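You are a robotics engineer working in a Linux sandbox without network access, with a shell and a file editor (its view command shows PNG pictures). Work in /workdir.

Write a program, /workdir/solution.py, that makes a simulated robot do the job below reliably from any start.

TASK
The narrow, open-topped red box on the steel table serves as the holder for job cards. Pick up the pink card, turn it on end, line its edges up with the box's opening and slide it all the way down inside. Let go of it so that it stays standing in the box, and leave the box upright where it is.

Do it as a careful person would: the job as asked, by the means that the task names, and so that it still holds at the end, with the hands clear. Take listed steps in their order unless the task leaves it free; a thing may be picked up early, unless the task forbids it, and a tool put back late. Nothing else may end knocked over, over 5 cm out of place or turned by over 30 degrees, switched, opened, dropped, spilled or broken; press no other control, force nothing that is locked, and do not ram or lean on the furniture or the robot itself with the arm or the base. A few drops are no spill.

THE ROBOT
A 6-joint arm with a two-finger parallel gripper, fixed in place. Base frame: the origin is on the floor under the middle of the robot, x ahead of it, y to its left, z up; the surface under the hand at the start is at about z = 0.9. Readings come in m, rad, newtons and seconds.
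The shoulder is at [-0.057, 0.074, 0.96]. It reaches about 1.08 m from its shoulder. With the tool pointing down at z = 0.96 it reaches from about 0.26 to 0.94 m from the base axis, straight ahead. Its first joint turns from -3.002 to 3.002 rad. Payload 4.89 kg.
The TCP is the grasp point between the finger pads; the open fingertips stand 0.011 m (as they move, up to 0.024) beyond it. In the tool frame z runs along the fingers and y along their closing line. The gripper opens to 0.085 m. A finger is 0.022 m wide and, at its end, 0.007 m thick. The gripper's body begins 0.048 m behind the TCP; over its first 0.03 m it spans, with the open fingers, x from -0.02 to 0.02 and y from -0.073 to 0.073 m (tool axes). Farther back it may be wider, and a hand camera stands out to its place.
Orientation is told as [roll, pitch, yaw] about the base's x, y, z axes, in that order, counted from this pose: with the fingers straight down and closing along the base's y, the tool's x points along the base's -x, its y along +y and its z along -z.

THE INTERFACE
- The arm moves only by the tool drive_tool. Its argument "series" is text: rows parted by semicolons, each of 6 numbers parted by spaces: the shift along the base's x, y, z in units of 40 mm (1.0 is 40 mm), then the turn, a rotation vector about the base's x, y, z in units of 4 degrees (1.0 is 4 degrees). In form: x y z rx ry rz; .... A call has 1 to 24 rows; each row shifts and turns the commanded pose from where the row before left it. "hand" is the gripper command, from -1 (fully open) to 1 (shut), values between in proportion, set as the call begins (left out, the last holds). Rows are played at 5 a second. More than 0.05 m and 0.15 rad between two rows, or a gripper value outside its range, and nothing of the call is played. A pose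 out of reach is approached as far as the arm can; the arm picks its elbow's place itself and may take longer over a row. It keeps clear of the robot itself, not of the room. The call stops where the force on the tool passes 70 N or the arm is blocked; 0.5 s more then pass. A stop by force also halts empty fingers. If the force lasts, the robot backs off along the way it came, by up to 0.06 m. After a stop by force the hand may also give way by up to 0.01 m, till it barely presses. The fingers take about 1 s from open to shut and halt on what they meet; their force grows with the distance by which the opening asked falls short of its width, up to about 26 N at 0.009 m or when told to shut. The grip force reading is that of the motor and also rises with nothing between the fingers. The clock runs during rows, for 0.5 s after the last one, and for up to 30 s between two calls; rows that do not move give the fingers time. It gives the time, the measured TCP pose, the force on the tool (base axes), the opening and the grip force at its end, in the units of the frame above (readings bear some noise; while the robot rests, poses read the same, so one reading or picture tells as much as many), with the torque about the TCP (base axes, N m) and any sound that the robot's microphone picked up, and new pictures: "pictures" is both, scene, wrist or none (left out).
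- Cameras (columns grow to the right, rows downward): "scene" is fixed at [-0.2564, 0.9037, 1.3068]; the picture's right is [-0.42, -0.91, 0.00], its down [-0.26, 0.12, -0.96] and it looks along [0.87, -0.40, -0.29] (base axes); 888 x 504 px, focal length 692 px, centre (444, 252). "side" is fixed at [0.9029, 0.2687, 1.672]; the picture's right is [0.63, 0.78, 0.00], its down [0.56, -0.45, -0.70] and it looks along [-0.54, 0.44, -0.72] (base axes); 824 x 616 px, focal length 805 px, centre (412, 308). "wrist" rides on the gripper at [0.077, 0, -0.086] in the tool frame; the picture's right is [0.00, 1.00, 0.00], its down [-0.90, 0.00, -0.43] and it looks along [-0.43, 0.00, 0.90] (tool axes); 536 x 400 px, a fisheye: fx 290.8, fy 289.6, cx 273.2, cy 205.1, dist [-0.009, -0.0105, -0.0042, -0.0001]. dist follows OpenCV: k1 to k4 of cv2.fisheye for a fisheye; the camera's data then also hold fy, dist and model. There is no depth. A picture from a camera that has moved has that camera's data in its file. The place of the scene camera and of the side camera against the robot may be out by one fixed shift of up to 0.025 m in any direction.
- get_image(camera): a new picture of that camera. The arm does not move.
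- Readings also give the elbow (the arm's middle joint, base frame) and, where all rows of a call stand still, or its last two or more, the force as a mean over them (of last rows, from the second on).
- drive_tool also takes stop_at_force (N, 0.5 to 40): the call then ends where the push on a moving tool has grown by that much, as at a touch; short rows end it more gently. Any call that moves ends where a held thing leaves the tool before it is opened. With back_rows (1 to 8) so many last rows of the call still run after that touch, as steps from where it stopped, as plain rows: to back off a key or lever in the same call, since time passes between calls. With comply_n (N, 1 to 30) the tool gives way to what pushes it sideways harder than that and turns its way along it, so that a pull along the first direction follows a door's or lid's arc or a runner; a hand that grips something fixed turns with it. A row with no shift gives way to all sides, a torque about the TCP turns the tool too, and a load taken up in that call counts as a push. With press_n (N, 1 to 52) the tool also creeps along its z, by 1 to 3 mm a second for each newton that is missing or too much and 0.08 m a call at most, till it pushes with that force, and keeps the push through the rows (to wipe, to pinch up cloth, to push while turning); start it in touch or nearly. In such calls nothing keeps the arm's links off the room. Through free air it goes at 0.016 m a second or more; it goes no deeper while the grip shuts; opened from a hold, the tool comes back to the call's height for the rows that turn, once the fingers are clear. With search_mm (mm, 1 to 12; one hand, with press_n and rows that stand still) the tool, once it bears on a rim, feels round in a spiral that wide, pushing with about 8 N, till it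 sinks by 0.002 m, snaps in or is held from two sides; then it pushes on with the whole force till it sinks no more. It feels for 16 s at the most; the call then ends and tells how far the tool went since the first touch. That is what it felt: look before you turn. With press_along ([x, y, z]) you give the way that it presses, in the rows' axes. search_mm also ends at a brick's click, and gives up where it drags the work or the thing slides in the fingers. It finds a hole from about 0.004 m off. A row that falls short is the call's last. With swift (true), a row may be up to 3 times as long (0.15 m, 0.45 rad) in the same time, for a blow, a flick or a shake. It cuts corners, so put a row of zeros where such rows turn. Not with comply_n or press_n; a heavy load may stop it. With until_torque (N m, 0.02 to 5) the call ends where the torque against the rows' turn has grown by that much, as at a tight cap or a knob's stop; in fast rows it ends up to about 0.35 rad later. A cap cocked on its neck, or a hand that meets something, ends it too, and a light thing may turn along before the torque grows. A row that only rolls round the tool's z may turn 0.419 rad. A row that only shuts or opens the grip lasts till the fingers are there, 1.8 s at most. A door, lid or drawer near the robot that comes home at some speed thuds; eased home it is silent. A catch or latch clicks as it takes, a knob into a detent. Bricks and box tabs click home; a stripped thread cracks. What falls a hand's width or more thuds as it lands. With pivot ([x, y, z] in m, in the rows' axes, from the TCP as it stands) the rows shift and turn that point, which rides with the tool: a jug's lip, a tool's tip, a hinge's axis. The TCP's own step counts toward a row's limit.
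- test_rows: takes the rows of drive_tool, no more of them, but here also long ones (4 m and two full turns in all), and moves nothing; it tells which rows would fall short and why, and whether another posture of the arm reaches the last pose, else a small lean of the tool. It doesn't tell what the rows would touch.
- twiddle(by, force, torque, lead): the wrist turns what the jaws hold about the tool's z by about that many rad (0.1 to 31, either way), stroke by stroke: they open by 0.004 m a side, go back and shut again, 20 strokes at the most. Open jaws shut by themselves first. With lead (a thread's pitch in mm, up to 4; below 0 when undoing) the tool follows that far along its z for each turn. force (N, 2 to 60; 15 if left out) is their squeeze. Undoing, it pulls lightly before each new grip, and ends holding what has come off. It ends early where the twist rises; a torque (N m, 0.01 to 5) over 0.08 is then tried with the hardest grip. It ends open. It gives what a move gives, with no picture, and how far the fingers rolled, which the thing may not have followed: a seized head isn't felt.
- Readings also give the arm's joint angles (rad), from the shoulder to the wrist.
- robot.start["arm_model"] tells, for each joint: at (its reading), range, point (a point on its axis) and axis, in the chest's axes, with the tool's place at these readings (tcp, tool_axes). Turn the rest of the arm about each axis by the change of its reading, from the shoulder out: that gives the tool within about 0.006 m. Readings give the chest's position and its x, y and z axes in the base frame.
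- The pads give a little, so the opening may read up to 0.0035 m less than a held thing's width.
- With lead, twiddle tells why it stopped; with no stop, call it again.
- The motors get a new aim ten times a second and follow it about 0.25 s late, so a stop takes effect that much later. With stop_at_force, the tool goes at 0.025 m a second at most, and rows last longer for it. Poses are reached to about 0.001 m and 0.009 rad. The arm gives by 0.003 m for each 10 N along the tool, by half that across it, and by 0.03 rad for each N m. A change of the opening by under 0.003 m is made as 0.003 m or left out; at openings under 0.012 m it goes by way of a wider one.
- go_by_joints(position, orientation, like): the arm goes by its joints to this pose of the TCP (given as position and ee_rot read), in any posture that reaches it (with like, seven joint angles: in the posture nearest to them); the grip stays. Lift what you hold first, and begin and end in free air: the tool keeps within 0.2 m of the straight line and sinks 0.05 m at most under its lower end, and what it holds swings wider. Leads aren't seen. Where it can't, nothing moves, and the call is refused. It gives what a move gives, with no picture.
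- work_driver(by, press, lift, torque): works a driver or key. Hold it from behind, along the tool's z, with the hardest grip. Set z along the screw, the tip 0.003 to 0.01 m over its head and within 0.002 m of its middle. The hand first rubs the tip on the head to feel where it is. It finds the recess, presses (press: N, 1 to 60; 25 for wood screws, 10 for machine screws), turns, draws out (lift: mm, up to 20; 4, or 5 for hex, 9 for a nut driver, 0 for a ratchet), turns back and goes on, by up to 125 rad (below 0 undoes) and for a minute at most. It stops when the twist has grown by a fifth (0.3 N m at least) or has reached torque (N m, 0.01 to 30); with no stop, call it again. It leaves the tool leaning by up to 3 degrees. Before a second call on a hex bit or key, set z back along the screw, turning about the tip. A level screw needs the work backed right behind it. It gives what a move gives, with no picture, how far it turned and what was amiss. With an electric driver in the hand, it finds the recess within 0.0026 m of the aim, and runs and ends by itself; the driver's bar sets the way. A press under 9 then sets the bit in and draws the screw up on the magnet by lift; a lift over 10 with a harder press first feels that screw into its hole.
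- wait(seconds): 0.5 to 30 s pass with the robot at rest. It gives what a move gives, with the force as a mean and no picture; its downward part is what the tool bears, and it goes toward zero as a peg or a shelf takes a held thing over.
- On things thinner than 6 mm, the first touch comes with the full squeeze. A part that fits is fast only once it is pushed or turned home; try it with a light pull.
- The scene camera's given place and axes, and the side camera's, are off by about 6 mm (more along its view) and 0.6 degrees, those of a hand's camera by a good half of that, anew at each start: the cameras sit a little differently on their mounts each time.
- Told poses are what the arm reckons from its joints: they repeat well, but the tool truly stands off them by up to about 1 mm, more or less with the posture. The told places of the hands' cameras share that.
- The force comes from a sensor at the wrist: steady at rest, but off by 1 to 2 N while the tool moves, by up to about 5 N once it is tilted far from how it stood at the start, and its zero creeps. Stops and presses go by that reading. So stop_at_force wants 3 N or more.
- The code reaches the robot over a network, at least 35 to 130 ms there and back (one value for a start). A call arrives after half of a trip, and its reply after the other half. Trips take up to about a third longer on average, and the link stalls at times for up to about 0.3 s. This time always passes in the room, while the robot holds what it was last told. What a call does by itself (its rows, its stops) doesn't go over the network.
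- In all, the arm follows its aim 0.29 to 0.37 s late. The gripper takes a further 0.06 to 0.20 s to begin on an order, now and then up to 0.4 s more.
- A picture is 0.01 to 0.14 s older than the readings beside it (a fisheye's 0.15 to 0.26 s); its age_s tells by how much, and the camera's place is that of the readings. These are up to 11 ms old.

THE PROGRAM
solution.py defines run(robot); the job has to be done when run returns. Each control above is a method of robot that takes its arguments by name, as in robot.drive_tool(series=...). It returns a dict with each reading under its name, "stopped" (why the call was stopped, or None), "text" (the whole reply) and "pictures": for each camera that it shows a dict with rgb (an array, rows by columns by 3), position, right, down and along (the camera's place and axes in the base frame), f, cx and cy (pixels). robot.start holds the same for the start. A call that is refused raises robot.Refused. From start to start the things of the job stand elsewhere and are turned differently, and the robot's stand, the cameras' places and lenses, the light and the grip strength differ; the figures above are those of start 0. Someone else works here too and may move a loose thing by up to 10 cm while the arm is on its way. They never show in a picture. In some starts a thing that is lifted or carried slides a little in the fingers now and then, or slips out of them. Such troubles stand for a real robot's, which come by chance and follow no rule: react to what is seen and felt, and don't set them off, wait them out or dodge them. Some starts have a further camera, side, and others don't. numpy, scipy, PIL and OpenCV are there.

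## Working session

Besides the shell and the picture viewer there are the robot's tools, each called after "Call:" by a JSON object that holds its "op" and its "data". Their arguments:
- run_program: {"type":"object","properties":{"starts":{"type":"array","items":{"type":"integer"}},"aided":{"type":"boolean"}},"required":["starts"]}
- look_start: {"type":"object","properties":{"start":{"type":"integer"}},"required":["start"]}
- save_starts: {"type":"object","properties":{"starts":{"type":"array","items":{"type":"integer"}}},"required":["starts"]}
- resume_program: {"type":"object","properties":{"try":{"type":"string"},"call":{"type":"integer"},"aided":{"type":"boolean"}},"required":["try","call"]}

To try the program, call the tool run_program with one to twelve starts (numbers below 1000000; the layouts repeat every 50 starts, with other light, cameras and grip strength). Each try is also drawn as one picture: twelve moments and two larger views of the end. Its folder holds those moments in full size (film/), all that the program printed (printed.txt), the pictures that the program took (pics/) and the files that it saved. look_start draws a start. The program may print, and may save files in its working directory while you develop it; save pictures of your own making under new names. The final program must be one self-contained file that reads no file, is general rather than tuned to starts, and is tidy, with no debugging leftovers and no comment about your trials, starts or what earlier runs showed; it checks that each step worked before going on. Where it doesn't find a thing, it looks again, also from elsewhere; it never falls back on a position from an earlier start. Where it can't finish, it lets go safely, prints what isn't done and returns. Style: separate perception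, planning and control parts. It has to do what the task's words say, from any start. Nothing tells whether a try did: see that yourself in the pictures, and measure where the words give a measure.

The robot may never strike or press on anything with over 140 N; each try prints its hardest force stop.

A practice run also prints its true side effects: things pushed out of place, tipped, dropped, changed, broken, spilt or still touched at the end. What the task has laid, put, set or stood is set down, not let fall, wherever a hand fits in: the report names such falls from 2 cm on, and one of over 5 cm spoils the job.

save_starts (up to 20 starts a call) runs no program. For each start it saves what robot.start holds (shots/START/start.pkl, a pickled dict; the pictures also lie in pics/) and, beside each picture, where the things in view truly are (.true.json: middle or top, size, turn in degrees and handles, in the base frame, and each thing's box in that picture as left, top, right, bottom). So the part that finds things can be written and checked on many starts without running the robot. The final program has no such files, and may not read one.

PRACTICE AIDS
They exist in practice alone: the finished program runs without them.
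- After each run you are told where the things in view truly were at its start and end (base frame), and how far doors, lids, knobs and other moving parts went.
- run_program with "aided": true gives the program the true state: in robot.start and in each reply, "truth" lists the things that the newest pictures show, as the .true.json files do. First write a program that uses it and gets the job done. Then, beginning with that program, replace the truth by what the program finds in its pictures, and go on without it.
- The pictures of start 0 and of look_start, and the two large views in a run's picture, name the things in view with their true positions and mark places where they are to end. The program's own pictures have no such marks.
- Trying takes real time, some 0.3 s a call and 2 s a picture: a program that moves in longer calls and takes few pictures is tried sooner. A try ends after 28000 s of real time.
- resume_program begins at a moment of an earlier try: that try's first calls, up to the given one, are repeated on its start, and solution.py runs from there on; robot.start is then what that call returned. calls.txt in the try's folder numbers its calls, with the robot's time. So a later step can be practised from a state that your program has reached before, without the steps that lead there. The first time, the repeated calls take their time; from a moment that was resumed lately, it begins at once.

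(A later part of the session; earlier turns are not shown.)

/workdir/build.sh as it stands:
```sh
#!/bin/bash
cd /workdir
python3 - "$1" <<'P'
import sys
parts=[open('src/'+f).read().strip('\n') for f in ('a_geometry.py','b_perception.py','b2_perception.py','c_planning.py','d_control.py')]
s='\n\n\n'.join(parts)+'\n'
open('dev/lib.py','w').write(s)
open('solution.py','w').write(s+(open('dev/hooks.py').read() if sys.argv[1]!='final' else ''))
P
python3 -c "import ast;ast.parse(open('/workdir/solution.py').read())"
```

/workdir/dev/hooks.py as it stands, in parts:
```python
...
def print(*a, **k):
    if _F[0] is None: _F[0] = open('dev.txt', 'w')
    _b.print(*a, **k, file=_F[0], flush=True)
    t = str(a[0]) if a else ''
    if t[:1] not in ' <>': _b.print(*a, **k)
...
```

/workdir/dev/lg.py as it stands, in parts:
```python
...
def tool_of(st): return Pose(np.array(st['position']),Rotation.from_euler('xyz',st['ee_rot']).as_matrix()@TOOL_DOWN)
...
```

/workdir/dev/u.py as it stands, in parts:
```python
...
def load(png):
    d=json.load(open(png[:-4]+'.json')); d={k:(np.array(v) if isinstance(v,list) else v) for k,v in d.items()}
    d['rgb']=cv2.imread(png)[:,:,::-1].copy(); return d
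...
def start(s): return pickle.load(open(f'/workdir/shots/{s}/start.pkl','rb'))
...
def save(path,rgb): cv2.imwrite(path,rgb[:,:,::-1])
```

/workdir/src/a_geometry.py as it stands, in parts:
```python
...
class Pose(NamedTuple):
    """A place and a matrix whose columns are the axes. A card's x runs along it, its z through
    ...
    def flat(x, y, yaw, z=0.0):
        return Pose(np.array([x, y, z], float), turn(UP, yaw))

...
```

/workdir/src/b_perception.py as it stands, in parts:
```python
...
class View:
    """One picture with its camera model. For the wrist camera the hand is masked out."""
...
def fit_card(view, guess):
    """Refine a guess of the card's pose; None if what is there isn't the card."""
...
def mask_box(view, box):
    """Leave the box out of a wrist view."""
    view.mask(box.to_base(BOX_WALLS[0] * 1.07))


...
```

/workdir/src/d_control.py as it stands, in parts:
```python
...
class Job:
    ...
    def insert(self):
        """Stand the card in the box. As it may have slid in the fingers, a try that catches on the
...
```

```bash
cd /workdir && cat src/d_control.py | tail -n +421
```

```text
        plan = self.insertions()[0]
        self.travel_to(plan.poses[0])
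        return plan

    def lower(self, poses):
        """Slide the card down until it meets something; True if that is the box's floor."""
        mover = self.mover
        touched = mover.feel(*poses, poses[-1].shifted(-0.014 * UP), shift=0.004)
        view = self.eyes.wrist()
        if not self.holds_card():
            raise Setback("the card slipped out of the fingers")
        if not touched or mover.tool.p[2] > poses[-1].p[2] + 0.025:
            return False
        box, quality = match_box(view, self.box.p, 0.06)
        return quality > 0.5 and np.linalg.norm(box.p - self.box.p) < 0.03

    def insert(self):
        """Stand the card in the box. As it may have slid in the fingers, a try that catches on the
        way is followed by ones that aim nearer to one end of the opening. The farthest of them comes
        first if the jaws have closed further, for then they hold only the card's very edge."""
        mover, aims = self.mover, [0.0, 0.018, -0.018, 0.05]
        while aims:
            plan = self.line_up()
            aim = aims.pop(-1 if mover.width < self.held_width - 0.0006 else 0)
            poses = [pose.shifted(aim * plan.card.R[:, 1]) for pose in plan.poses]
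            if self.lower(poses):
                offset = mover.tool.p - plan.poses[-1].p
                self.let_go(RELEASE_OPENING, [pose.shifted(offset) for pose in plan.retreat])
                return
            passed = [pose for pose in poses[:0:-1] if pose.p[2] > mover.tool.p[2]]
            mover.move(*passed, poses[0], shift=0.012)
        raise Setback("the card didn't reach the box's floor")

    def card_stands(self):
        card = self.inspect_box()
        return card is not None and stands_in(self.box, card)

    def stand_card(self):
        if self.card is not None and is_propped(self.box, self.card):
            self.take_from_box()
        else:
            self.take_from_table()
        self.insert()
        if not self.card_stands():
            raise Setback("the card isn't seen standing in the box")

    # ---- the whole, and the way back from a setback ----

    def attempt(self):
        """Do what is left of the job. A card that has tipped far over in the box is stood once more."""
        if self.held_width is None or not self.card_stands():
            self.stand_card()
        if abs(self.card.R[2, 0]) < np.cos(FAR_LEAN) and not self.stood_again:
            self.stood_again = True
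            self.stand_card()

    def let_go(self, opening, way_out):
        """Open the fingers if they are shut, and take the hand away."""
        self.grip, self.way_out = None, []
        if self.mover.opening == 0.0:
            self.mover.set_opening(opening)
        self.mover.move(*way_out, shift=0.012)

    def put_back(self):
        """Lay a held card down where it was taken."""
        if self.holds_card() and self.taken:
            before, above, lifted = edge_waypoints(self.edge, self.taken)
            self.travel_to(lifted)
            self.mover.feel(self.taken)
            self.let_go(APPROACH_OPENING, [before, above])

    def clear_hand(self):
        """Set a card that is still held on whatever lies below it, and lift the hand clear."""
        tool = self.mover.tool
        if self.holds_card():
            self.mover.feel(tool.shifted((TABLE_Z - tool.p[2]) * UP))
        self.let_go(APPROACH_OPENING, self.way_out or [tool.shifted(0.04 * UP)])


def succeeds(robot, step):
    try:
        step()
        return True
    except (Setback, robot.Refused) as setback:
        print(f"Setback: {setback}.")
        return False


def run(robot):
    job = Job(robot)
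    for _ in range(ATTEMPTS):
        if succeeds(robot, job.attempt):
            print("Done: the card stands in the box.")
            return
        succeeds(robot, job.put_back)
        succeeds(robot, job.clear_hand)
    print("Not done: the card isn't seen standing in the box.")
```

```bash
cd /workdir && cat src/b2_perception.py
```

```text
def off_card(card, points):
    """How far the points lie outside the lying card's outline."""
    return (np.abs(card.to_local(points)) - CARD_HALF)[..., :2].max(-1)


class TableMap:
    """What pairs of wrist views, taken a short way apart, show at the table's height. Marks on its
    top lie at the same place in both; raised things shift one way and the floor far the other."""

    def __init__(self, middle):
        self.patch = Patch(Pose.flat(*middle[:2], 0.0, TABLE_Z), 0.6, 0.002)
        self.points = self.patch.points()
        self.count, self.matches, self.pale, self.floor, self.clutter = np.zeros(
            (5, *self.points.shape[:2]), np.float32)
        self.usual = 1.0        # how well bare table matches with this camera

    def _blur(self, values, seen, width):
        spread = width / self.patch.cell
        return (cv2.GaussianBlur(values * seen, (0, 0), spread)
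                / (cv2.GaussianBlur(seen, (0, 0), spread) + 1e-6))

    def _compare(self, views, points, wanted, fine, coarse):
        """Where both views show the points, how alike their marks are, and the second's brightness."""
        colours, seen = zip(*(view.sample(points) for view in views))
        seen = (seen[0] & seen[1] & wanted).astype(np.float32)
        greys = [np.log(rgb.mean(-1) + 10.0) for rgb in colours]
        a, b = (np.tanh((self._blur(grey, seen, fine) - self._blur(grey, seen, coarse)) / 0.04)
                for grey in greys)
        match = 2 * self._blur(a * b, seen, coarse) / (self._blur(a * a + b * b, seen, coarse) + 0.15)
        return seen, seen * match, greys[1]

    def add(self, views, card):
        """Enter a pair of views, leaving the card out."""
        eye = views[0].pose.p
        wanted = np.linalg.norm(self.points - views[1].pose.p, axis=-1) < 0.46
        wanted &= off_card(card, self.points) > 0.006
        seen, match, grey = self._compare(views, self.points, wanted, 0.0012, 0.005)
        self.count += seen
        self.matches += match
        self.pale += seen * (grey - self._blur(grey, seen, 0.04) > 0.3)
        on_floor = eye + (self.points - eye) * eye[2] / (eye[2] - TABLE_Z)
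        self.floor += self._compare(views, on_floor, wanted, 0.002, 0.01)[1] > 0.65
        top = (self.count > 0) & (self.floor == 0)
        self.usual = np.percentile(self.matches[top] / self.count[top], 75)
        self._find_clutter()

    def _find_clutter(self):
        """Rate places by the risk of sliding over them: pale things most, then wide raised ones,
        then what wasn't seen. The holes in the top are too small to count."""
        def blobs(marked, cells):
            disc = cv2.getStructuringElement(cv2.MORPH_ELLIPSE, (cells, cells))
            return cv2.dilate(cv2.morphologyEx(marked.astype(np.float32), cv2.MORPH_OPEN, disc),
                              np.ones((9, 9)))

        matches, count = (cv2.GaussianBlur(values, (0, 0), 3) for values in (self.matches, self.count))
        self.clutter = np.maximum.reduce([10.0 * blobs(self.pale > 0.4 * self.count, 11),
                                          1.5 * blobs(matches < 0.55 * self.usual * count, 23),
                                          0.2 * (self.count == 0)])

    def clutter_at(self, points):
        return self.patch.read(self.clutter, points)

    def rough_edge(self):
        """The line that parts the table from the floor on the robot's side, or None."""
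        seen = np.zeros(self.count.shape, bool)
        seen[::3, ::3] = (self.count + self.floor)[::3, ::3] > 0
        is_floor = self.floor[seen] > 0
        is_top = ramp(self.matches[seen] / np.maximum(self.count[seen], 1) / self.usual, 0.27, 0.8)
        step, band, best = 0.005, 8, (0.4, None)
        at = np.arange(2 * band, 300 - band)
        for yaw in np.radians(np.arange(-75, 75.1, 1.0)):
            normal = turn(UP, yaw)[:, 0]
            bins = np.clip(self.points[seen] @ normal / step, 0, 299).astype(int)
            area, top, floor = (np.append(0, np.bincount(bins, weights, 300).cumsum())
                                for weights in (None, is_top, is_floor))
            inner, outer = ((top[end] - top[end - band]) / (area[end] - area[end - band] + 40)
                            for end in (at + band, at))
            score = (inner - outer) * (floor[at] > max(250, 0.7 * floor[-1]))
            if score.max() > best[0]:
                best = score.max(), Pose.flat(*(normal * step * at[score.argmax()])[:2], yaw, TABLE_Z)
        return best[1]


def fit_edge(views, guess, card):
    """The line near the guess where both views show a step in colour, or None."""
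    edge = guess @ Pose.flat(0.01, guess.to_local(views[1].pose.p)[1], 0.0)
    along, offsets = np.arange(-0.24, 0.24, 0.002), np.arange(-0.055, 0.0551, 0.0005)
    points = edge.to_base(lattice(offsets, along, [0.0])).reshape(len(offsets), -1, 3)
    steps = []
    for view in views:
        colours, seen = view.sample(points)
        slope = ndimage.gaussian_filter(np.log(colours + 10.0), (2.5, 2, 0), order=(1, 0, 0))
        slope = np.hypot(slope.mean(-1), 2 * (slope[..., 0] - slope[..., 2]))
        seen = ndimage.minimum_filter(seen & (off_card(card, points) > 0.004), (13, 7))
        steps.append(seen * slope / (slope + 0.04))
    step = np.minimum(*steps)
    lines = lattice(np.arange(-0.03, 0.0301, 0.0005), np.arange(-0.1, 0.1001, 0.002))
    rows = np.rint((lines[:, :1] - lines[:, 1:] * along - offsets[0]) / 0.0005).astype(int)
    strengths = step[rows, np.arange(len(along))].sum(1)
    best = strengths.argmax()
    if strengths[best] < max(35.0, 2.0 * np.median(strengths)):
        return None
    return edge @ Pose.flat(lines[best, 0], 0.0, lines[best, 1])


def wrist_camera_error(sightings):
    """The wrist camera's sideways error on its mount, from (view, card pose) pairs that show the
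    resting card with the camera rolled differently."""
    rows, targets = [np.hstack([0.1 * np.eye(2), np.zeros((2, 2))])], [np.zeros(2)]
    for view, card in sightings:
        ray = card.p - view.pose.p
        onto_table = np.eye(3) - np.outer(ray, UP) / ray[2]
        rows.append(np.hstack([-(onto_table @ view.pose.R)[:2, :2], np.eye(2)]))
        targets.append(card.p[:2])
    error = np.linalg.lstsq(np.vstack(rows), np.concatenate(targets), rcond=None)[0][:2]
    return np.append(error, 0.0)
```

```bash
cd /workdir && cat src/b_perception.py
```

```text
# ======================================================================================
# Perception
# ======================================================================================

class View:
    """One picture with its camera model. For the wrist camera the hand is masked out."""

    def __init__(self, picture, shift=0.0, tool=None, opening=0.0):
        self.rgb = np.asarray(picture["rgb"], np.float32)
        axes = np.column_stack([picture["right"], picture["down"], picture["along"]])
        self.pose = Pose(np.asarray(picture["position"], float) + shift, axes)
        self.focal = np.array([picture["f"], picture.get("fy", picture["f"])])
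        self.centre = np.array([picture["cx"], picture["cy"]]) - 0.5
        self.dist = picture.get("dist")
        self.usable = np.ones(self.rgb.shape[:2], np.float32)
        if tool is not None:
            self._mask_hand(tool, opening)

    def project(self, points):
        """Pixels of the points, and whether they lie in the lens's field."""
        local = self.pose.to_local(points)
        radius = np.hypot(local[..., 0], local[..., 1]) + 1e-9
        angle = np.arctan2(radius, local[..., 2])
        if self.dist is None:
            bent = np.tan(np.minimum(angle, 1.4))
        else:
            bent = angle * np.polyval([*self.dist[::-1], 1.0], np.minimum(angle, 1.4) ** 2)
        return self.centre + self.focal * local[..., :2] * (bent / radius)[..., None], angle < 1.0

    def ray(self, pixel):
        """Direction of a pixel; the fisheye's small distortion is left out."""
        flat = (np.asarray(pixel, float) - self.centre) / self.focal
        radius = np.linalg.norm(flat) + 1e-9
        angle = np.arctan(radius) if self.dist is None else radius
        return self.pose.R @ np.append(flat / radius * np.sin(angle), np.cos(angle))

    def sample(self, points, image=None):
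        """Values of the picture (or of a map made from it) at a 2-D array of points, and where
        they are seen."""
        pixels, in_field = self.project(points)
        pixels = pixels.astype(np.float32)
        values = cv2.remap(self.rgb if image is None else image, pixels, None, cv2.INTER_LINEAR)
        return values, in_field & (cv2.remap(self.usable, pixels, None, cv2.INTER_LINEAR) > 0.99)

    def mask(self, points):
        """Leave out what lies behind the convex body that the points span."""
        pixels, _ = self.project(points)
        cv2.fillConvexPoly(self.usable, cv2.convexHull(pixels.astype(np.int32)), 0.0)

    def _mask_hand(self, tool, opening):
        """Leave out the fingers, their linkages and the palm."""
        inner, tip = opening / 2, fingertip_reach(opening)
        finger = lattice([-0.012, 0.012], [inner, inner + 0.016], [tip - 0.04, tip])
        linkage = np.vstack([
            lattice([-0.02, 0.02], [inner - 0.003, inner + 0.031], [tip - 0.042]),
            lattice([-0.02, 0.02], [0.005, 0.06], [-0.08])])
        palm = lattice([-0.025, 0.025], [0.0, 0.04], [-0.08, -0.05])
        for part, side in itertools.product((finger, linkage, palm), (1, -1)):
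            self.mask(tool.to_base(part * [1, side, 1]))
        self.usable = cv2.erode(self.usable, np.ones((7, 7), np.uint8))


class Patch(NamedTuple):
    """A square raster on the x-y plane of a pose; columns run along x and rows along y."""
    plane: Pose
    half: float
    cell: float

    @property
    def ticks(self):
        count = int(round(self.half / self.cell))
        return np.arange(-count, count + 1) * self.cell

    def points(self):
        x, y = np.meshgrid(self.ticks, self.ticks)
        return self.plane.to_base(np.stack([x, y, np.zeros_like(x)], -1))

    def read(self, raster, points):
        """Values of the raster at the points; zero off the patch."""
        cells = (self.plane.to_local(points) - self.ticks[0]) / self.cell
        return ndimage.map_coordinates(raster, [cells[..., 1], cells[..., 0]], order=0)


class Sighting(NamedTuple):
    pose: Pose
    support: float      # share of the visible outline that the picture bears out
    visible: float      # share of the outline in view
    scale: float        # seen size over true size


def ramp(values, low, high):
    return np.clip((values - low) / (high - low), 0.0, 1.0)


def magenta(rgb):
    """Above zero for pink, about zero for grey, white and beige."""
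    logs = np.log(rgb + 8.0)
    return logs[..., 0] + logs[..., 2] - 2 * logs[..., 1]


def is_pink(rgb):
    """Pink under any usual light, or burnt out to white."""
    red, green, blue = np.moveaxis(rgb, -1, 0)
    tinted = (magenta(rgb) > 0.05) & (red > 1.02 * green) & (blue > 0.88 * green)
    return (tinted & (red < 1.7 * green)) | (rgb.min(-1) > 240)


def paleness(rgb):
    """High for the card, low for the dark top and the red box."""
    return np.log(rgb[..., 1:].min(-1) + 20.0) + 2 * np.clip(magenta(rgb), -0.05, 0.15)


def redness(rgb):
    red, green, blue = np.moveaxis(rgb, -1, 0)
    strong = ramp((red - np.maximum(green, blue)) / (red + 15.0), 0.25, 0.5)
    not_orange = 1.0 - ramp((green - blue) / (red + 15.0), 0.16, 0.26)
    return (strong * not_orange).astype(np.float32)


def strongest_falls(profiles, offsets):
    """For each profile, the offset at which it falls fastest, and by how much it falls there."""
    fall = -ndimage.gaussian_filter1d(profiles, 1.5, axis=1, order=1, mode="nearest")
    peak = np.clip(fall.argmax(1), 1, len(offsets) - 2)
    before, at, after = (fall[np.arange(len(fall)), peak + k] for k in (-1, 0, 1))
    between = 0.5 * (after - before) / np.maximum(2 * at - before - after, 1e-6)
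    step = offsets[1] - offsets[0]
    return offsets[peak] + np.clip(between, -1, 1) * step, 4 * at


def robust_solve(matrix, target, weights, tolerance):
    """Damped least squares that gives outliers little say."""
    solution = np.zeros(matrix.shape[1])
    for width in (4, 2, 1, 1, 1):
        trust = weights / (1 + ((target - matrix @ solution) / (width * tolerance)) ** 2) ** 2
        normal = matrix.T @ (matrix * trust[:, None])
        normal += np.diag(1e-3 * np.diag(normal) + 1e-9)
        solution = np.linalg.solve(normal, matrix.T @ (trust * target))
    return solution


def fit_outline(view, pose, half, brightness, min_fall):
    """Slide, turn and scale a rectangle in its plane until it lies where brightness(colours)
    falls off outwards."""
    spots, normals = [], []
    for axis, side in itertools.product((0, 1), (1, -1)):
        normal, along = side * np.eye(3)[axis], np.eye(3)[1 - axis]
        for offset in np.arange(-half[1 - axis] + 0.006, half[1 - axis] - 0.005, 0.004):
            spots.append(normal * half[axis] + along * offset)
            normals.append(normal)
    spots, normals = np.array(spots), np.array(normals)
    matrix = np.column_stack([normals[:, :2], np.cross(spots, normals)[:, 2],
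                              (spots * normals).sum(1)])
    pixel = np.linalg.norm(pose.p - view.pose.p) / view.focal[0]
    tolerance, scale = max(0.0012, 1.5 * pixel), 1.0
    for reach in (0.010, 0.007, 0.004, 0.004):
        offsets = np.linspace(-1, 1, 25) * max(reach, 5 * pixel)
        colours, seen = view.sample(pose.to_base(
            scale * spots[:, None] + offsets[:, None] * normals[:, None]))
        seen = seen.all(1)
        places, falls = strongest_falls(brightness(colours), offsets)
        weights = seen * ramp(falls, 0.5 * min_fall, 2 * min_fall)
        step = robust_solve(matrix, places, weights, tolerance)
        pose = pose @ Pose.flat(*step[:3])
        scale = float(np.clip(scale + step[3], 0.8, 1.25))
    agree = seen & (falls > min_fall) & (np.abs(places - matrix @ step) < 1.5 * tolerance)
    return Sighting(pose, agree.sum() / max(seen.sum(), 1), seen.mean(), scale)


def fit_card(view, guess):
    """Refine a guess of the card's pose; None if what is there isn't the card."""
    face = lattice(np.linspace(-0.05, 0.05, 11), np.linspace(-0.028, 0.028, 7), [0.0])[None]
    colours, seen = view.sample(guess.to_base(face))
    if seen.mean() < 0.3:
        return None
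    colour = np.median(colours[seen], 0)

    def likeness(rgb):
        unlike = np.linalg.norm(rgb - colour, axis=-1) / np.linalg.norm(colour)
        return -np.hypot(unlike, 0.5 * np.minimum(np.abs(magenta(rgb) - magenta(colour)), 0.2))

    found = fit_outline(view, guess, CARD_HALF, likeness, 0.025)
    colours, seen = view.sample(found.pose.to_base(face))
    plain = (likeness(colours)[seen] > -0.25).mean() if seen.any() else 0.0
    good = is_pink(colour) and plain > 0.7 and found.support > 0.8 and found.visible > 0.4
    return found if good and abs(found.scale - 1) < 0.15 else None


def find_card(view, plane, radius, angles=np.arange(0, np.pi, np.pi / 24)):
    """Search the given plane around its origin for a plain, pale pink patch of the card's size."""
    patch = Patch(plane, radius + 0.09, 0.004)
    colours, seen = view.sample(patch.points(), cv2.GaussianBlur(view.rgb, (0, 0), 0.8))
    if not seen.any():
        return None
    pale = paleness(colours)
    pale = np.where(seen, pale - np.percentile(pale[seen], 40), 0.0).astype(np.float32)

    def mean_over(image, region):
        return cv2.filter2D(image, -1, (region / region.sum()).astype(np.float32))

    kernel_points = Patch(Pose.flat(0, 0, 0), 0.09, patch.cell).points()
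    scores = []
    for angle in angles:
        outside = (np.abs(kernel_points @ turn(UP, angle)) - CARD_HALF)[..., :2].max(-1)
        face, ring = outside < -0.002, (outside > 0.002) & (outside < 0.014)
        mean = mean_over(pale, face)
        spread = np.sqrt(np.maximum(mean_over(pale ** 2, face) - mean ** 2, 0.0))
        scores.append(mean - mean_over(pale, ring) - 0.5 * spread)
    best, best_angle = np.max(scores, 0), angles[np.argmax(scores, 0)]
    x, y = np.meshgrid(patch.ticks, patch.ticks)
    best *= cv2.blur((is_pink(colours) & seen).astype(np.float32), (17, 17)) ** 2
    best[np.hypot(x, y) > radius] = 0.0
    for _ in range(10):
        at = np.unravel_index(best.argmax(), best.shape)
        if best[at] < 0.03:
            break
        found = fit_card(view, plane @ Pose.flat(x[at], y[at], best_angle[at]))
        if found:
            return found
        best[np.hypot(x - x[at], y - y[at]) < 0.03] = 0.0
    return None


def card_plane(point):
    """The plane of the upper face of a card that lies on the table."""
    return Pose.flat(point[0], point[1], 0.0, TABLE_Z + 2 * CARD_HALF[2])


def lying(face):
    """The pose of a lying card's middle, from that of its upper face."""
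    return face.shifted(-CARD_HALF[2] * UP)


def box_walls():
    """Points on the box's outer walls: places, normals, areas and how red the print is there."""
    places, normals, areas, reds = [], [], [], []
    heights = np.arange(0.005, RIM_HEIGHT, 0.0096)
    for axis, side, height in itertools.product((0, 1), (1, -1), heights):
        normal, along = side * np.eye(3)[axis], np.eye(3)[1 - axis]
        taper = ramp(height, 0.045, RIM_HEIGHT) * np.array([0.001, 0.005])
        half, count = BOX_HALF[:2] - taper, (6, 12)[axis]
        upper = height > 0.045
        for share in (np.arange(count) + 0.5) / count * 2 - 1:
            places.append(normal * half[axis] + along * share * half[1 - axis] + height * UP)
            normals.append(unit(normal + UP * upper * (0.03, 0.15)[axis]))
            areas.append(0.0096 * 2 * half[1 - axis] / count)
            reds.append(1.0 if upper else (0.25, 0.65)[axis])
    return np.array(places), np.array(normals), np.array(areas), np.array(reds)


BOX_WALLS = box_walls()


def mask_box(view, box):
    """Leave the box out of a wrist view."""
    view.mask(box.to_base(BOX_WALLS[0] * 1.07))


def box_scores(view, red, guesses):
    """For rows of (x, y, yaw): how much red the box would explain, and how much it should."""
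    places, normals, areas, reds = BOX_WALLS
    turns = Rotation.from_rotvec(np.outer(guesses[:, 2], UP)).as_matrix()
    origins = np.column_stack([guesses[:, :2], np.full(len(guesses), TABLE_Z)])
    points = np.einsum("gij,kj->gki", turns, places) + origins[:, None]
    to_camera = view.pose.p - points
    facing = (np.einsum("gij,kj->gki", turns, normals) * unit(to_camera)).sum(-1)
    values, seen = view.sample(points, red)
    weights = seen * areas * np.maximum(facing, 0) / (to_camera ** 2).sum(-1)
    return (weights * reds * (2 * values - reds)).sum(1), (weights * reds ** 2).sum(1)


def match_box(view, near, radius):
    """The box pose around a point that best explains the red in the picture, and how well."""
    red = cv2.GaussianBlur(redness(view.rgb), (0, 0), 1.0)
    span = np.arange(-radius, radius + 1e-6, 0.015)
    guesses = lattice(span + near[0], span + near[1], np.arange(0, np.pi, np.pi / 12))
    leaders = guesses[np.argsort(-box_scores(view, red, guesses)[0])[:5]]
    for step in (0.006, 0.003, 0.003, 0.0015, 0.0015):
        moves = lattice(*[[-1, 0, 1]] * 3) * [step, step, 16 * step]
        guesses = leaders[:, None] + moves
        scores, expected = box_scores(view, red, guesses.reshape(-1, 3))
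        leaders = guesses[np.arange(len(leaders)), scores.reshape(len(leaders), -1).argmax(1)]
    best = scores.argmax()
    quality = scores[best] / (expected[best] + 1e-4)
    return Pose.flat(*guesses.reshape(-1, 3)[best], TABLE_Z), quality


def spot_boxes(view, reach=1.25):
    """Rough poses of red things on the table that look like the box, with a quality each."""
    blobs = cv2.morphologyEx((redness(view.rgb) * view.usable > 0.5).astype(np.uint8),
                             cv2.MORPH_CLOSE, np.ones((7, 7), np.uint8))
    _, _, stats, middles = cv2.connectedComponentsWithStats(blobs)
    found = []
    for (_, _, width, height, area), middle in zip(stats[1:], middles[1:]):
        ray = view.ray(middle)
        distance = (TABLE_Z + 0.05 - view.pose.p[2]) / min(ray[2], -1e-3)
        place, pixel = view.pose.p + distance * ray, distance / view.focal[0]
        sized = area * pixel ** 2 > 0.0007 and 0.05 < max(width, height) * pixel < 0.24
        if sized and np.hypot(*place[:2]) < reach:
            found.append(match_box(view, place, 0.075))
    return [(pose, quality) for pose, quality in found if quality > 0.55]


def fit_box(view, guess, support=0.8):
    """Refine a guess of the box's pose by its pale rim; None if the rim isn't there."""
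    rim = fit_outline(view, guess.shifted(RIM_HEIGHT * UP), RIM_HALF,
                      lambda rgb: np.log(rgb[..., 1] + 10.0), 0.08)
    good = rim.support > support and rim.visible > 0.6 and abs(rim.scale - 1) < 0.08
    return rim.pose.shifted(-RIM_HEIGHT * UP) if good else None


def find_box(view, near):
    """The box's pose from a close view: its red walls give a guess, its rim the fit."""
    guess, quality = match_box(view, near, 0.135)
    return fit_box(view, guess) if quality > 0.3 else None


def refit_box(views, guess):
    """The median of the box's poses in views where the card may hide some of its rim."""
    fits = [fit_box(view, guess, support=0.6) or find_box(view, guess.p) for view in views]
    fits = [guess.inverse() @ box.nearest_twin(guess) for box in fits if box]
    return guess @ Pose.flat(*np.median([[*fit.p[:2], fit.yaw] for fit in fits], 0)) if fits else guess


def pinkness(view):
    """How surely each pixel shows the card: pink, not red, and paler or pinker than the table."""
    rgb = cv2.GaussianBlur(view.rgb, (0, 0), 0.8)
    table = np.median(rgb[view.usable > 0], 0)
    red, green, blue = np.moveaxis(np.log(rgb + 8.0), -1, 0)
    standing_out = magenta(rgb) - magenta(table) + 0.3 * (green - np.log(table[1] + 8.0))
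    pink = np.minimum.reduce([ramp(magenta(rgb), 0.03, 0.11), ramp(standing_out, 0.13, 0.23),
                              ramp(green - red, -0.7, -0.55), ramp(blue - green, -0.1, -0.03)])
    return cv2.medianBlur(pink.astype(np.float32), 5)


def hidden_by_box(eye, box, points):
    """Whether the box's walls or its filling hide the points from the eye."""
    eye, points = box.to_local(eye), box.to_local(points)
    height = points[..., 2:]
    to_rim = (eye - points) * np.maximum((RIM_HEIGHT - height) / (eye[2] - height), 0)
    inside = [(np.abs(points + share * to_rim)[..., :2] < RIM_HALF + 0.002).all(-1)
              for share in (0.0, 0.33, 0.67, 1.0)]
    return np.any(inside, 0) & ~(np.all(inside, 0) & (height[..., 0] > FILL_HEIGHT))


def find_card_at_box(views, box):
    """The pose of a card that rests anyhow in, on or against the box, or None. It is the one whose
    visible part covers the most pink, and the least else, in all the views."""
    pinks, rng = [pinkness(view) for view in views], np.random.default_rng(0)
    face = lattice(np.linspace(-1, 1, 13), np.linspace(-1, 1, 8), [0.0]) * (CARD_HALF - 0.001)

    def evidence(points):
        """For each view and point: +1 if it looks pink, -1 if not, 0 if it can't be seen."""
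        samples = (view.sample(points, pink) for view, pink in zip(views, pinks))
        return np.array([(2 * values - 1) * (seen & ~hidden_by_box(view.pose.p, box, points))
                         for view, (values, seen) in zip(views, samples)])

    def cover(places, axes):
        """For each view and pose: the pink share of the card, weighted by how squarely it shows."""
        points = np.einsum("nij,kj->nki", axes, face) + places[:, None]
        facing = np.abs([(axes[..., 2] * unit(view.pose.p - places)).sum(1) for view in views])
        sunk = np.maximum(TABLE_Z - points[..., 2].min(1), 0)
        return facing[..., None] * evidence(points) - 10 * sunk[:, None]

    span = np.arange(-0.18, 0.1801, 0.006)
    cells = box.to_base(lattice(span, span, np.arange(0.003, 0.15, 0.006)).reshape(len(span), -1, 3))
    votes = evidence(cells)
    hull = np.vstack([box.p, cells[(votes.sum(0) > 1.5) & (votes.min(0) > -0.5)]])
    places, axes = rng.choice(hull, 3000), Rotation.random(3000, rng).as_matrix()
    for k, (side, shift) in enumerate(lattice([1, -1], [-0.02, 0.0, 0.02])):
        places[k], axes[k] = card_in_box(box, 0.0, side, 0.14, (shift, 0.014), FLOOR_HEIGHT)
    leaders = np.argsort(-cover(places, axes).sum((0, 2)))[:24]
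    places, axes = places[leaders], axes[leaders]
    for spread in np.geomspace(0.25, 0.015, 24):
        moves = spread * rng.normal(size=(2, len(places), 24, 3)) * (np.arange(24) > 0)[:, None]
        turns = Rotation.from_rotvec(moves[0].reshape(-1, 3)).as_matrix()
        places = (places[:, None] + 0.04 * moves[1]).reshape(-1, 3)
        axes = turns @ np.repeat(axes, 24, 0)
        scores = cover(places, axes).sum((0, 2)).reshape(-1, 24)
        best = (scores.argmax(1) + 24 * np.arange(len(scores)))[np.argsort(-scores.max(1))]
        best = best[:max(len(best) - 1, 4)]
        places, axes = places[best], axes[best]
    shown = cover(places[:1], axes[:1])
    good = shown.sum() > 0.12 * len(face) and shown.sum() > 0.7 * np.abs(shown).sum()
    return Pose(places[0], axes[0]) if good else None


def is_propped(box, card):
    """Whether the card is raised off the table, and close enough to the box to rest on it."""
    face = card.to_base(lattice(np.linspace(-1, 1, 13), np.linspace(-1, 1, 8), [0.0]) * CARD_HALF)
    return card.p[2] > TABLE_Z + 0.012 and box_distance(face, box).min() < 0.02


def stands_in(box, card):
    """Whether the card stands on end with its lower edge down in the box."""
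    down = -np.sign(card.R[2, 0])
    corners = box.to_local(card.to_base(lattice([down], [-1, 1], [0]) * CARD_HALF))
    return (np.abs(corners[:, :2]) < BOX_HALF[:2] + 0.002).all() and corners[:, 2].max() < 0.02
```

```bash
cd /workdir && cat dev/hooks.py && cat dev/mock.py && cat dev/mkres.py && cat dev/ed.py dev/lg.py && cat dev/t_cl.py && ls runs | tail -30
```

```text
# ---- DEV HOOKS ----
import time as _time, pickle as _pickle, traceback as _tb
np.set_printoptions(precision=4, suppress=True, linewidth=200)
_T = {}
import builtins as _b
_F = [None]
def print(*a, **k):
    if _F[0] is None: _F[0] = open('dev.txt', 'w')
    _b.print(*a, **k, file=_F[0], flush=True)
    t = str(a[0]) if a else ''
    if t[:1] not in ' <>': _b.print(*a, **k)
_LOG = []
class _Proxy:
    def __init__(s, robot):
        s._r = robot; s.start = robot.start; s.Refused = robot.Refused; s._last = {}; s._t = 0; s._n = 0; s._state = {k: robot.start[k] for k in ('position', 'ee_rot', 'gripper_width', 'joint angles', 'time_s')}
        s._truth(robot.start)
    def _truth(s, r):
        for t in r.get('truth') or []:
            if t['name'] in ('job card', 'tea box'):
                c = np.array(t.get('centre', t.get('top')))
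                key = (*np.round(c[:2 if t['name'] == 'tea box' else 3], 4), round(t['yaw'], 1), t.get('tilt') or 0)
                _T[t['name']] = t
                if s._last.get(t['name']) != key:
                    s._last[t['name']] = key
                    print('      TRUE', t['name'], c, 'yaw', t['yaw'], 'tilt', t.get('tilt'), t.get('foot_top_z'), s._inhand(r, t, c))
    def _inhand(s, r, t, c):
        j = _JOB[0]
        if j is None or j.grip is None or t['name'] != 'job card' or 'position' not in r: return ''
        P = Pose(np.array(r['position']), Rotation.from_euler('xyz', r['ee_rot']).as_matrix() @ TOOL_DOWN) @ j.grip
        return 'INHAND %s ext %.3f' % (np.round(1000 * P.to_local(c), 1), 2 * np.abs(P.R[2]) @ CARD_HALF)
    def __getattr__(s, name):
        f = getattr(s._r, name)
        def g(**kw):
            r = f(**kw); s._n += 1
            if name == 'drive_tool':
                o = {k: round(v, 2) for k, v in kw.items() if k not in ('series', 'press_along')}
                print('    #%d t%.1f rows%d' % (s._n, r['time_s'], kw['series'].count(';') + 1), o or '', r['position'], 'F', r['ft_force'], 'w', r['gripper_width'], r['gripper_force'], r['stopped'] or '', r.get('sound') or '')
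            elif name == 'test_rows' and r.get('would fall short'):
                print('    #%d test_rows:' % s._n, str(r['would fall short'])[:200])
            elif name == 'get_image':
                print('    #%d picture' % s._n, kw['camera'])
                _LOG.append(dict(n=s._n, cam=kw['camera'], state=s._state, truth=r.get('truth'), step=list(_STACK), pic=r['pictures'][kw['camera']],
                                 job={k: (None if getattr(_JOB[0], k, None) is None else tuple(getattr(_JOB[0], k))) for k in ('card', 'box', 'edge', 'grip')}, werr=np.array(_JOB[0].eyes.wrist_error)))
            if 'position' in r:
                s._state = {k: r[k] for k in ('position', 'ee_rot', 'gripper_width', 'joint angles', 'time_s')}
            s._truth(r)
            return r
        return g
_STACK = []; _JOB = [None]
def _err(P, name):
    t = _T.get(name)
    if P is None: return '-'
    if t is not None and abs(P.R[2, 2]) < 0.99: return 'err3 %s tilt %.0f' % (np.round(1000 * (P.p - np.array(t['centre'])), 1), np.degrees(np.arccos(abs(P.R[2, 2]))))
    if t is None: return '%s %.1f' % (P.p, np.degrees(P.yaw))
    c = np.array(t.get('centre', t.get('top')))
    return 'err %.1f %.1f mm %.1f deg' % (*(1000 * (P.p - c)[:2]), np.degrees(wrap(P.yaw - np.radians(t['yaw']), np.pi)))
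def _wrap(name):
    f = getattr(Job, name)
    def g(self, *a, **k):
        _JOB[0] = self; t0 = _time.process_time(); _STACK.append(name)
        if name not in _QUIET: print('>' * len(_STACK), name)
        try:
            return f(self, *a, **k)
        finally:
            if name not in _QUIET:
                e = self.edge
                print('<' * len(_STACK), name, 'cpu %.1f' % (_time.process_time() - t0), '| card', _err(self.card, 'job card'), '| box', _err(self.box, 'tea box'),
                      '| edge', '-' if e is None else '%.4f %.2f' % (e.p @ e.R[:, 0], np.degrees(e.yaw)),
                      '' if e is None or self.card is None else 'depth %.4f' % e.to_local(self.card.p)[0], '| werr', 1000 * self.eyes.wrist_error[:2])
            _STACK.pop()
    setattr(Job, name, g)
_QUIET = ('travel', 'travel_to', 'look', 'look_down', 'second_view', 'measure_card', 'edge_known_at', 'ready_to_take', 'insertions', 'holds_card', 'look_round_box', 'card_stands')
for _n, _f in list(vars(Job).items()):
    if callable(_f) and not _n.startswith('_') and not isinstance(_f, (staticmethod, property)):
        _wrap(_n)
def _show(name, fmt):
    f = globals()[name]
    def g(*a, **k):
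        r = f(*a, **k)
        if r is not None:
            print('   ', name, fmt(r, a))
        return r
    globals()[name] = g
0 and _show('plan_slide', lambda r, a: 'cost %.2f hold %.0f ' % (r.cost, np.degrees(r.hold.yaw)) + ' '.join('(%.3f %.3f %.0f)' % (*c.p[:2], np.degrees(c.yaw)) for c in r.cards))
0 and _show('plan_picks', lambda r, a: '%d ' % len(r) + ' '.join('(c%.2f y%.2f yaw%.0f sl%.0f s%d)' % (p.cost, p.card.p[1], np.degrees(p.card.yaw), np.degrees(p.slant), p.side) for p in r[:3]))
_show('plan_approach', lambda r, a: ('-' if r[0] is None else 'pick c%.2f y%.2f yaw%.0f sl%.0f s%d' % (r[0].cost, r[0].card.p[1], np.degrees(r[0].card.yaw), np.degrees(r[0].slant), r[0].side)) + (' none' if r[1] is None else ' slide cost %.2f hold %.0f ' % (r[1].cost, np.degrees(r[1].hold.yaw)) + ' '.join('(%.3f %.3f %.0f)' % (*c.p[:2], np.degrees(c.yaw)) for c in r[1].cards)))
_fc = find_card_at_box
_run = run
def run(robot):
    try:
        _run(_Proxy(robot))
    except Exception:
        print('CRASH ' + _tb.format_exc()[-500:])
    finally:
        c = _T.get('job card')
        if c: _b.print('END tilt', c.get('tilt'), c.get('foot_top_z'))
        for e in _LOG:
            ok, e['pic']['rgb'] = cv2.imencode('.png', np.ascontiguousarray(e['pic']['rgb']))
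        _pickle.dump(dict(log=_LOG, start={k: v for k, v in robot.start.items()}), open('log.pkl', 'wb'))
"""Kinematic mock of the whole job with true perception: finds planning dead ends."""
import sys,time,os; sys.path.insert(0,'/workdir/dev')
os.environ['OMP_NUM_THREADS']=os.environ['OPENBLAS_NUM_THREADS']='1'
args=sys.argv[1:]; sys.argv=sys.argv[:1]
from lg import *
import lib
DEP=[.2,.054,.181,.051,.245,.247,.33,.348,.053,.099,.255,.103,.178,.181,.071,.046,.123,.167,.124,.265,.288,.152,.227,.2,.03,.105,.145,.24,.085,.205]
def layout(s):
    d=start(s); T=truth(s); c=T['job card']; b=T.get('tea box')
    card=Pose.flat(*c['centre'][:2],np.radians(c['yaw']),0.901)
    if b: box=Pose.flat(*b.get('top',b.get('centre'))[:2],np.radians(b['yaw']),0.9)
    else: box=max((x for k in ('scene','side') for x in spot_boxes(View(d['pictures'][k]))),key=lambda x:x[1])[0]
    yaw=np.radians(-42.3 if s==23 else 2.7); edge=Pose.flat(*(card.p-DEP[s]*turn(UP,yaw)[:,0])[:2],yaw,0.9)
    return d,card,box,edge
LAY={s:layout(s) for s in range(30)}
class W: pass
FACE=lattice(np.linspace(-1,1,9),np.linspace(-1,1,6),[0])*CARD_HALF
def free(card): return block_distance(card.to_base(FACE),W.box.shifted(0.03*UP),BOX_HALF).min()>0.002 and W.edge.to_local(card.p)[0]>0.02
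class V:
    def __init__(s,pose): s.pose=pose
def sees(view,p,lim=0.62):
    l=view.pose.to_local(p); return np.hypot(l[0],l[1])<np.tan(lim)*l[2]
class TM:
    def __init__(s,m): s.ok=False
    def add(s,views,card): s.ok|=min(W.edge.to_local(v.pose.p)[0] for v in views)<0.2
    def rough_edge(s): return W.edge if s.ok else None
    def clutter_at(s,p): return np.zeros(p.shape[:-1])
class M(lib.Mover):
    def _play(s,rows,**o):
        for r in rows:
            new=Pose(s.tool.p+0.04*r[:3],turn(r[3:],np.radians(4))@s.tool.R)
            if 'press_n' in o and W.pressed:
                W.card=new@s.tool.inverse()@W.card
            tip=new.p[2]+fingertip_reach(s.opening)*new.R[2,2]
            if 'stop_at_force' in o and s.opening==SLIDE_OPENING and tip<0.902+0.011*np.hypot(*new.R[:2,2]): W.pressed=True; return 'touch'
            if 'stop_at_force' in o and W.held is not None and (new@W.held).to_base(FACE)[:,2].min()<0.902 and r[2]<0: return 'touch'
            s.tool=new; W.rows+=1
            if W.held is not None and 'stop_at_force' not in o:
                W.card=new@W.held; W.carried+=1
                if W.carried==W.drop_at:
                    for _ in range(50):
                        c=Pose.flat(*(W.card.p[:2]+W.rng.normal(0,0.05,2)),W.rng.uniform(0,6.3),0.901)
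                        if free(c): W.card,W.held,s.width=c,None,0.0; s._j(); return 'left'
        if 'hand' in o:
            s.width=s.opening
            if s.opening==0 and np.linalg.norm(W.card.p-s.tool.p)<0.07: W.held=s.tool.inverse()@W.card; s.width=0.0024
            elif W.held is not None: W.card=s.tool@W.held; W.held=None
        s._j()
    def _j(s):
        lw=s.arm.leeway; s.arm.leeway=lambda q:1; q=s.arm.solve(s.tool); del s.arm.leeway
        q[5]=s.joints[5]+wrap(q[5]-s.joints[5]) if False else q[5]; s.joints=q
    def can_follow(s,p): return True
    def rest(s): pass
    def lift_off(s): W.pressed=False; super().lift_off()
class E(lib.Eyes):
    def wrist(s): return V(s.mover.tool@s.mount)
    def fixed(s): return [None]
def face(): return Sighting(Pose.flat(*W.card.p[:2],W.card.yaw,0.902),1,1,1)
lib.Mover,lib.Eyes,lib.TableMap=M,E,TM
lib.find_card=lambda v,pl,r: face() if W.card.p[2]<0.91 and (v is None or sees(v,W.card.p)) else None
lib.fit_card=lambda v,g: face()._replace(pose=face().pose.nearest_twin(g)) if np.linalg.norm(g.p-W.card.p)<0.02 and hidden_by_box(v.pose.p,W.box,W.card.to_base(FACE)).mean()<0.15 else None
lib.spot_boxes=lambda v:[(W.box,1)]
lib.mask_box=lambda v,b:None
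lib.fit_edge=lambda v,g,c: W.edge@Pose.flat(0,W.edge.to_local(v[1].pose.p)[1],0)
lib.wrist_camera_error=lambda s:np.zeros(3)
lib.find_box=lambda v,n:W.box
lib.fit_box=lambda v,g,support:W.box
lib.refit_box=lambda v,g:W.box
lib.match_box=lambda v,n,r:(W.box,1)
lib.find_card_at_box=lambda v,b: W.card if np.linalg.norm(W.card.p-b.p)<0.15 else None
def trial(seed,verbose=False):
    s=seed%30; rng=W.rng=np.random.default_rng(seed)
    if s not in LAY: LAY[s]=layout(s)
    d,card,box,W.edge=LAY[s]; W.card,W.box=card,box
    while seed>=30:
        W.box=Pose.flat(*(box.p[:2]+rng.uniform(-.06,.06,2)),rng.uniform(0,6.3),0.9)
        W.card=Pose.flat(*(card.p[:2]+rng.uniform(-.09,.09,2)),rng.uniform(0,6.3),0.901)
        if free(W.card) and np.linalg.norm(W.card.p-W.box.p)>0.16 and W.edge.to_local(W.box.p)[0]>0.08: break
    c0=W.card; W.held=None; W.pressed=False; W.rows=W.carried=0; W.drop_at=rng.integers(12,60) if seed>=30 else -1
    lib.ATTEMPTS=3; out=[]; lib.print=lambda t: out.append(t); t0=time.process_time()
    n=[0]; sl=lib.Job.slide
    def slide(self,plan):
        n[0]+=1
        if verbose: print('slide',self.pick and self.pick.card.p.round(2),[(*c.p[:2].round(3).tolist(),round(np.degrees(c.yaw))) for c in plan.cards],round(np.degrees(plan.hold.yaw)))
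        return sl(self,plan)
    lib.Job.slide=slide
    lib.run(type('R',(),{'start':d,'Refused':KeyError})); lib.Job.slide=sl
    msgs=[m[9:45] for m in out[:-1] if 'left' not in m]
    bad=msgs or 'Not' in out[-1] or n[0]>4
    if bad or verbose: print(seed,'lay',s,out[-1][:8],'slides',n[0],'rows',W.rows,'cpu %.0f'%(time.process_time()-t0),{m:msgs.count(m) for m in msgs},'card',c0.p[:2].round(2),'now',W.card.p.round(2),'%.0f'%np.degrees(W.card.yaw),'box',W.box.p[:2].round(2),'%.0f'%np.degrees(W.box.yaw),'edge %.2f'%(W.edge.p@W.edge.R[:,0]),flush=True)
    return bad
if __name__=='__main__':
    seeds=list(eval(args[0])); print(sum(bool(trial(k,len(args)>1)) for k in seeds),'noted of',len(seeds))
"""usage: mkres.py run start call [extra python]; appends the job's state at that call to a dev build"""
import sys,subprocess; sys.path.insert(0,'/workdir/dev')
subprocess.run(['/workdir/build.sh','dev'])
from lg import *
run,s,call=map(int,sys.argv[1:4]); L,st=log(run,s)
e=[e for e in L if e['n']<=call][-1]; P=lambda k: 'None' if e['job'][k] is None else 'Pose(np.array(%r), np.array(%r))'%(e['job'][k].p.tolist(),e['job'][k].R.tolist())
open('/workdir/solution.py','a').write('''
_init = Job.__init__
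def _init2(self, robot):
    _JOB[0] = self; self.grip = None
    robot.start['pictures'] = {n: robot._r.get_image(camera=n)['pictures'][n] for n in %r}
    _init(self, robot)
    self.box, self.edge = %s, %s
    self.box_measured = self.edge_measured = True; self.held_width = 0.0025
    self.eyes.wrist_error = np.array(%r); self.mover.opening = round(self.mover.width, 2)
    self.table = TableMap(self.box.p)
    %s
Job.__init__ = _init2
'''%(list(st['pictures']),P('box'),P('edge'),e['werr'].tolist(),(sys.argv[4] if len(sys.argv)>4 else '').replace('GRIP',P('grip'))))
def sub(p,old,new,count=1):
    s=open(p).read(); assert old in s,(p,old[:60]); open(p,'w').write(s.replace(old,new,count))
def between(p,a,b,new):
    s=open(p).read(); i=s.index(a); j=s.index(b,i) if b else len(s); open(p,'w').write(s[:i]+new+s[j:])
A,B,B2,C,D=['/workdir/src/'+f for f in ('a_geometry.py','b_perception.py','b2_perception.py','c_planning.py','d_control.py')]
H='/workdir/dev/hooks.py'
import sys,glob,pickle; sys.path.insert(0,'/workdir/dev')
from u import *
from lib import *
def tool_of(st): return Pose(np.array(st['position']),Rotation.from_euler('xyz',st['ee_rot']).as_matrix()@TOOL_DOWN)
def starts(run): return sorted(int(d.split('start')[-1]) for d in glob.glob('/workdir/runs/%03d_*'%int(run)))
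def log(run,s='*'):
    d=glob.glob('/workdir/runs/%03d_start%s'%(int(run),s))[0]
    L=pickle.load(open((glob.glob(d+'/log.pkl')+glob.glob(d+'/*/log.pkl'))[0],'rb'))
    for e in L['log']:
        e['pic']['rgb']=cv2.imdecode(e['pic']['rgb'],1); e['tool']=tool_of(e['state'])
        e['job']={k:(None if v is None else Pose(*v)) for k,v in e['job'].items()}
        if e['cam']=='wrist':
            R=View(e['pic']).pose.R; e['view']=View(e['pic'],R@e['werr'],e['tool'],e['state']['gripper_width'])
        else: e['view']=View(e['pic'])
        e['T']={}
        for t in e['truth'] or []: e['T'][t['name']]=t
    return L['log'],L['start']
def tpose(t,z): return Pose.flat(*t.get('centre',t.get('top'))[:2],np.radians(t['yaw']),z)
def draw(im,view,pts,col=(0,255,0),sc=1):
    px,ok=view.project(np.asarray(pts))
    for p,o in zip(px.reshape(-1,2),ok.reshape(-1)):
        if o and abs(p).max()<5000: cv2.circle(im,(int(round(p[0]*sc*16)),int(round(p[1]*sc*16))),12,col,-1,cv2.LINE_AA,4)
def rect(P,half,n=12):
    c=np.array([[-1,-1,0],[1,-1,0],[1,1,0],[-1,1,0],[-1,-1,0]])*[half[0],half[1],0]
    return P.to_base(np.vstack([np.linspace(a,b,n) for a,b in zip(c,c[1:])]))
import sys,time; sys.path.insert(0,'/workdir/dev')
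from lg import *
ims=[]
for run,s in eval(sys.argv[1]):
    L,_=log(run,s)
    es=[e for e in L if {'survey','measure_edge'}&set(e['step'])]
    tm=TableMap(es[0]['job']['card'].p)
    for a,b in zip(es,es[1:]):
        if b['step'][-1]=='second_view': tm.add([a['view'],b['view']],b['job']['card'])
    m=np.clip(tm.matches/np.maximum(tm.count,1),0,1); im=np.repeat((255*m).astype(np.uint8)[...,None],3,-1); im[tm.count==0]=(0,0,120)
    im[...,1][tm.clutter>0.5]//=2; im[...,0][tm.clutter>0.5]=255
    tp=[e['T']['type plate'] for e in L if 'type plate' in e['T']]
    if tp:
        for p in rect(tpose(tp[0],0.9),np.array(tp[0]['size'])/2,5):
            q=(tm.patch.plane.to_local(p)+0.6)/0.002; cv2.circle(im,(int(q[0]),int(q[1])),1,(0,255,0),-1)
        print(tp[0]['size'])
    ims.append(im[100:500,100:500])
    if len(eval(sys.argv[1]))==1: ims+=[e['pic']['rgb'][:,68:468] for e in L if e['step'][-1]=='look' and 'look_at_card' in e['step']][:2]
save('/tmp/a.png',grid(ims,4))
032_start128
032_start153
032_start157
032_start162
032_start169
032_start173
032_start51
033_start51
034_start51
035_start154
035_start156
035_start162
035_start166
036_start103
036_start116
036_start119
036_start178
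037_start30
037_start31
037_start32
037_start33
037_start34
037_start35
037_start36
037_start37
037_start38
037_start39
038_start35
038_start38
040_start38
```

```bash
cd /workdir && ./build.sh dev && sed -n 365,420p runs/037_start35/calls.txt | cut -c1-200; ls runs/037_start35/pics | head -5; ls runs/037_start35/pics | wc -l; cat runs/037_start35/printed.txt | head -30
```

```text
365 501.8 s drive_tool
366 501.9 s test_rows
367 504.8 s drive_tool
368 505.9 s wait
369 506.0 s get_image
370 506.1 s test_rows
371 507.7 s drive_tool
372 508.7 s wait
373 508.8 s get_image
374 513.7 s drive_tool
375 513.8 s test_rows
376 516.5 s drive_tool
377 517.6 s wait
378 517.6 s get_image
379 519.0 s drive_tool
380 522.1 s drive_tool
381 524.0 s drive_tool
382 525.1 s wait
383 525.1 s get_image
384 527.1 s drive_tool
385 528.4 s drive_tool
386 528.5 s test_rows
387 531.2 s drive_tool
388 532.3 s wait
389 532.4 s get_image
390 532.5 s test_rows
391 534.1 s drive_tool
392 535.4 s wait
393 535.5 s get_image
394 540.2 s drive_tool
395 540.4 s test_rows
396 543.1 s drive_tool
397 544.2 s wait
398 544.3 s get_image
399 545.4 s drive_tool
400 548.5 s drive_tool
401 550.5 s drive_tool
402 551.5 s wait
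403 551.6 s get_image
404 553.5 s drive_tool
405 554.9 s drive_tool
406 555.0 s test_rows
407 557.7 s drive_tool
408 558.8 s wait
409 558.9 s get_image
410 559.0 s test_rows
411 560.6 s drive_tool
412 561.6 s wait
413 561.7 s get_image
414 563.7 s drive_tool
415 564.8 s wait
416 564.8 s get_image
417 564.9 s get_image
418 565.0 s get_image
419 565.9 s test_rows
420 567.4 s drive_tool
0
Setback: the card isn't where it was.
Setback: the card didn't come to lie over the edge.
Setback: the card didn't come to lie over the edge.
Setback: the card didn't come to lie over the edge.
Setback: the card didn't come to lie over the edge.
Setback: the card didn't come to lie over the edge.
Setback: the card didn't come to lie over the edge.
Setback: the card didn't come to lie over the edge.
Setback: the card didn't come to lie over the edge.
Setback: the card didn't come to lie over the edge.
Not done: the card isn't seen standing in the box.ls: cannot access 'runs/037_start35/pics': No such file or directory
ls: cannot access 'runs/037_start35/pics': No such file or directory
```

```bash
cd /workdir && ls runs/037_start35 runs/037_start35/film | head -30; cat > solution.py <<'E'
import pickle
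def run(robot):
    r=robot.get_image(camera='wrist')
    pickle.dump(dict(start={k:v for k,v in robot.start.items()},r=r),open('one.pkl','wb'))
    print({k:robot.start[k] for k in ('position','ee_rot','ft_force','gripper_width')})
E
```

```text
runs/037_start35:
calls.txt
film.png
printed.txt
solution.pyls: cannot access 'runs/037_start35/film': No such file or directory
```

Call:
{"op": "resume_program", "data": {"try": "runs/037_start35", "call": 382, "aided": true}}

```text
start 35: the program ran to its end; ended at 525 s after 1 calls; force stops 0; side effects: job card is still touched; picture: runs/041_start35/film.png
truly, at the start (base frame, m): job card middle [0.7, 0.46, 0.901], turned 176.0 degrees; tea box top [0.482, 0.523, 0.903], turned 60.0 degrees
truly, at the end (base frame, m): job card middle [0.777, 0.519, 0.901], turned 177.0 degrees; tea box top [0.482, 0.523, 0.903], turned 60.0 degrees; type plate middle [0.7, 0.389, 0.902], turned 0.0 degrees; tea box middle [0.482, 0.523, 0.939], turned 60.0 degrees
{'position': [0.7588, 0.5205, 0.9224], 'ee_rot': [-0.002, -0.002, -0.063], 'ft_force': [-1.1, -0.8, 11.8], 'gripper_width': 0.0568}
```

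```bash
cd /workdir && find runs/041_start35 -type f | head; cat > /tmp/q.py <<'E'
import sys; sys.path.insert(0,'/workdir/dev')
from lg import *
d=pickle.load(open(glob.glob('/workdir/runs/041_start35/**/one.pkl',recursive=True)[0],'rb'))
tool=tool_of(d['start']); pic=d['r']['pictures']['wrist']
v=View(pic,0.0,tool,d['start']['gripper_width'])
box=Pose.flat(0.482,0.523,np.radians(60),0.9)
u0=v.usable.copy()
print(fit_card(v,Pose.flat(0.777,0.519,np.radians(177),0.902)))
mask_box(v,box)
print(fit_card(v,Pose.flat(0.777,0.519,np.radians(177),0.902)))
im=pic['rgb'].copy(); im2=(im*(0.3+0.7*v.usable[...,None])).astype(np.uint8)
save('/tmp/a.png',np.hstack([im,im2]))
E
python3 /tmp/q.py
```

```text
runs/041_start35/film/08_283s.png
runs/041_start35/film/01_30s.png
runs/041_start35/film/06_173s.png
runs/041_start35/film/09_355s.png
runs/041_start35/film/04_111s.png
runs/041_start35/film/00_0s.png
runs/041_start35/film/10_438s.png
runs/041_start35/film/07_223s.png
runs/041_start35/film/02_58s.png
runs/041_start35/film/11_525s.png
None
None
```

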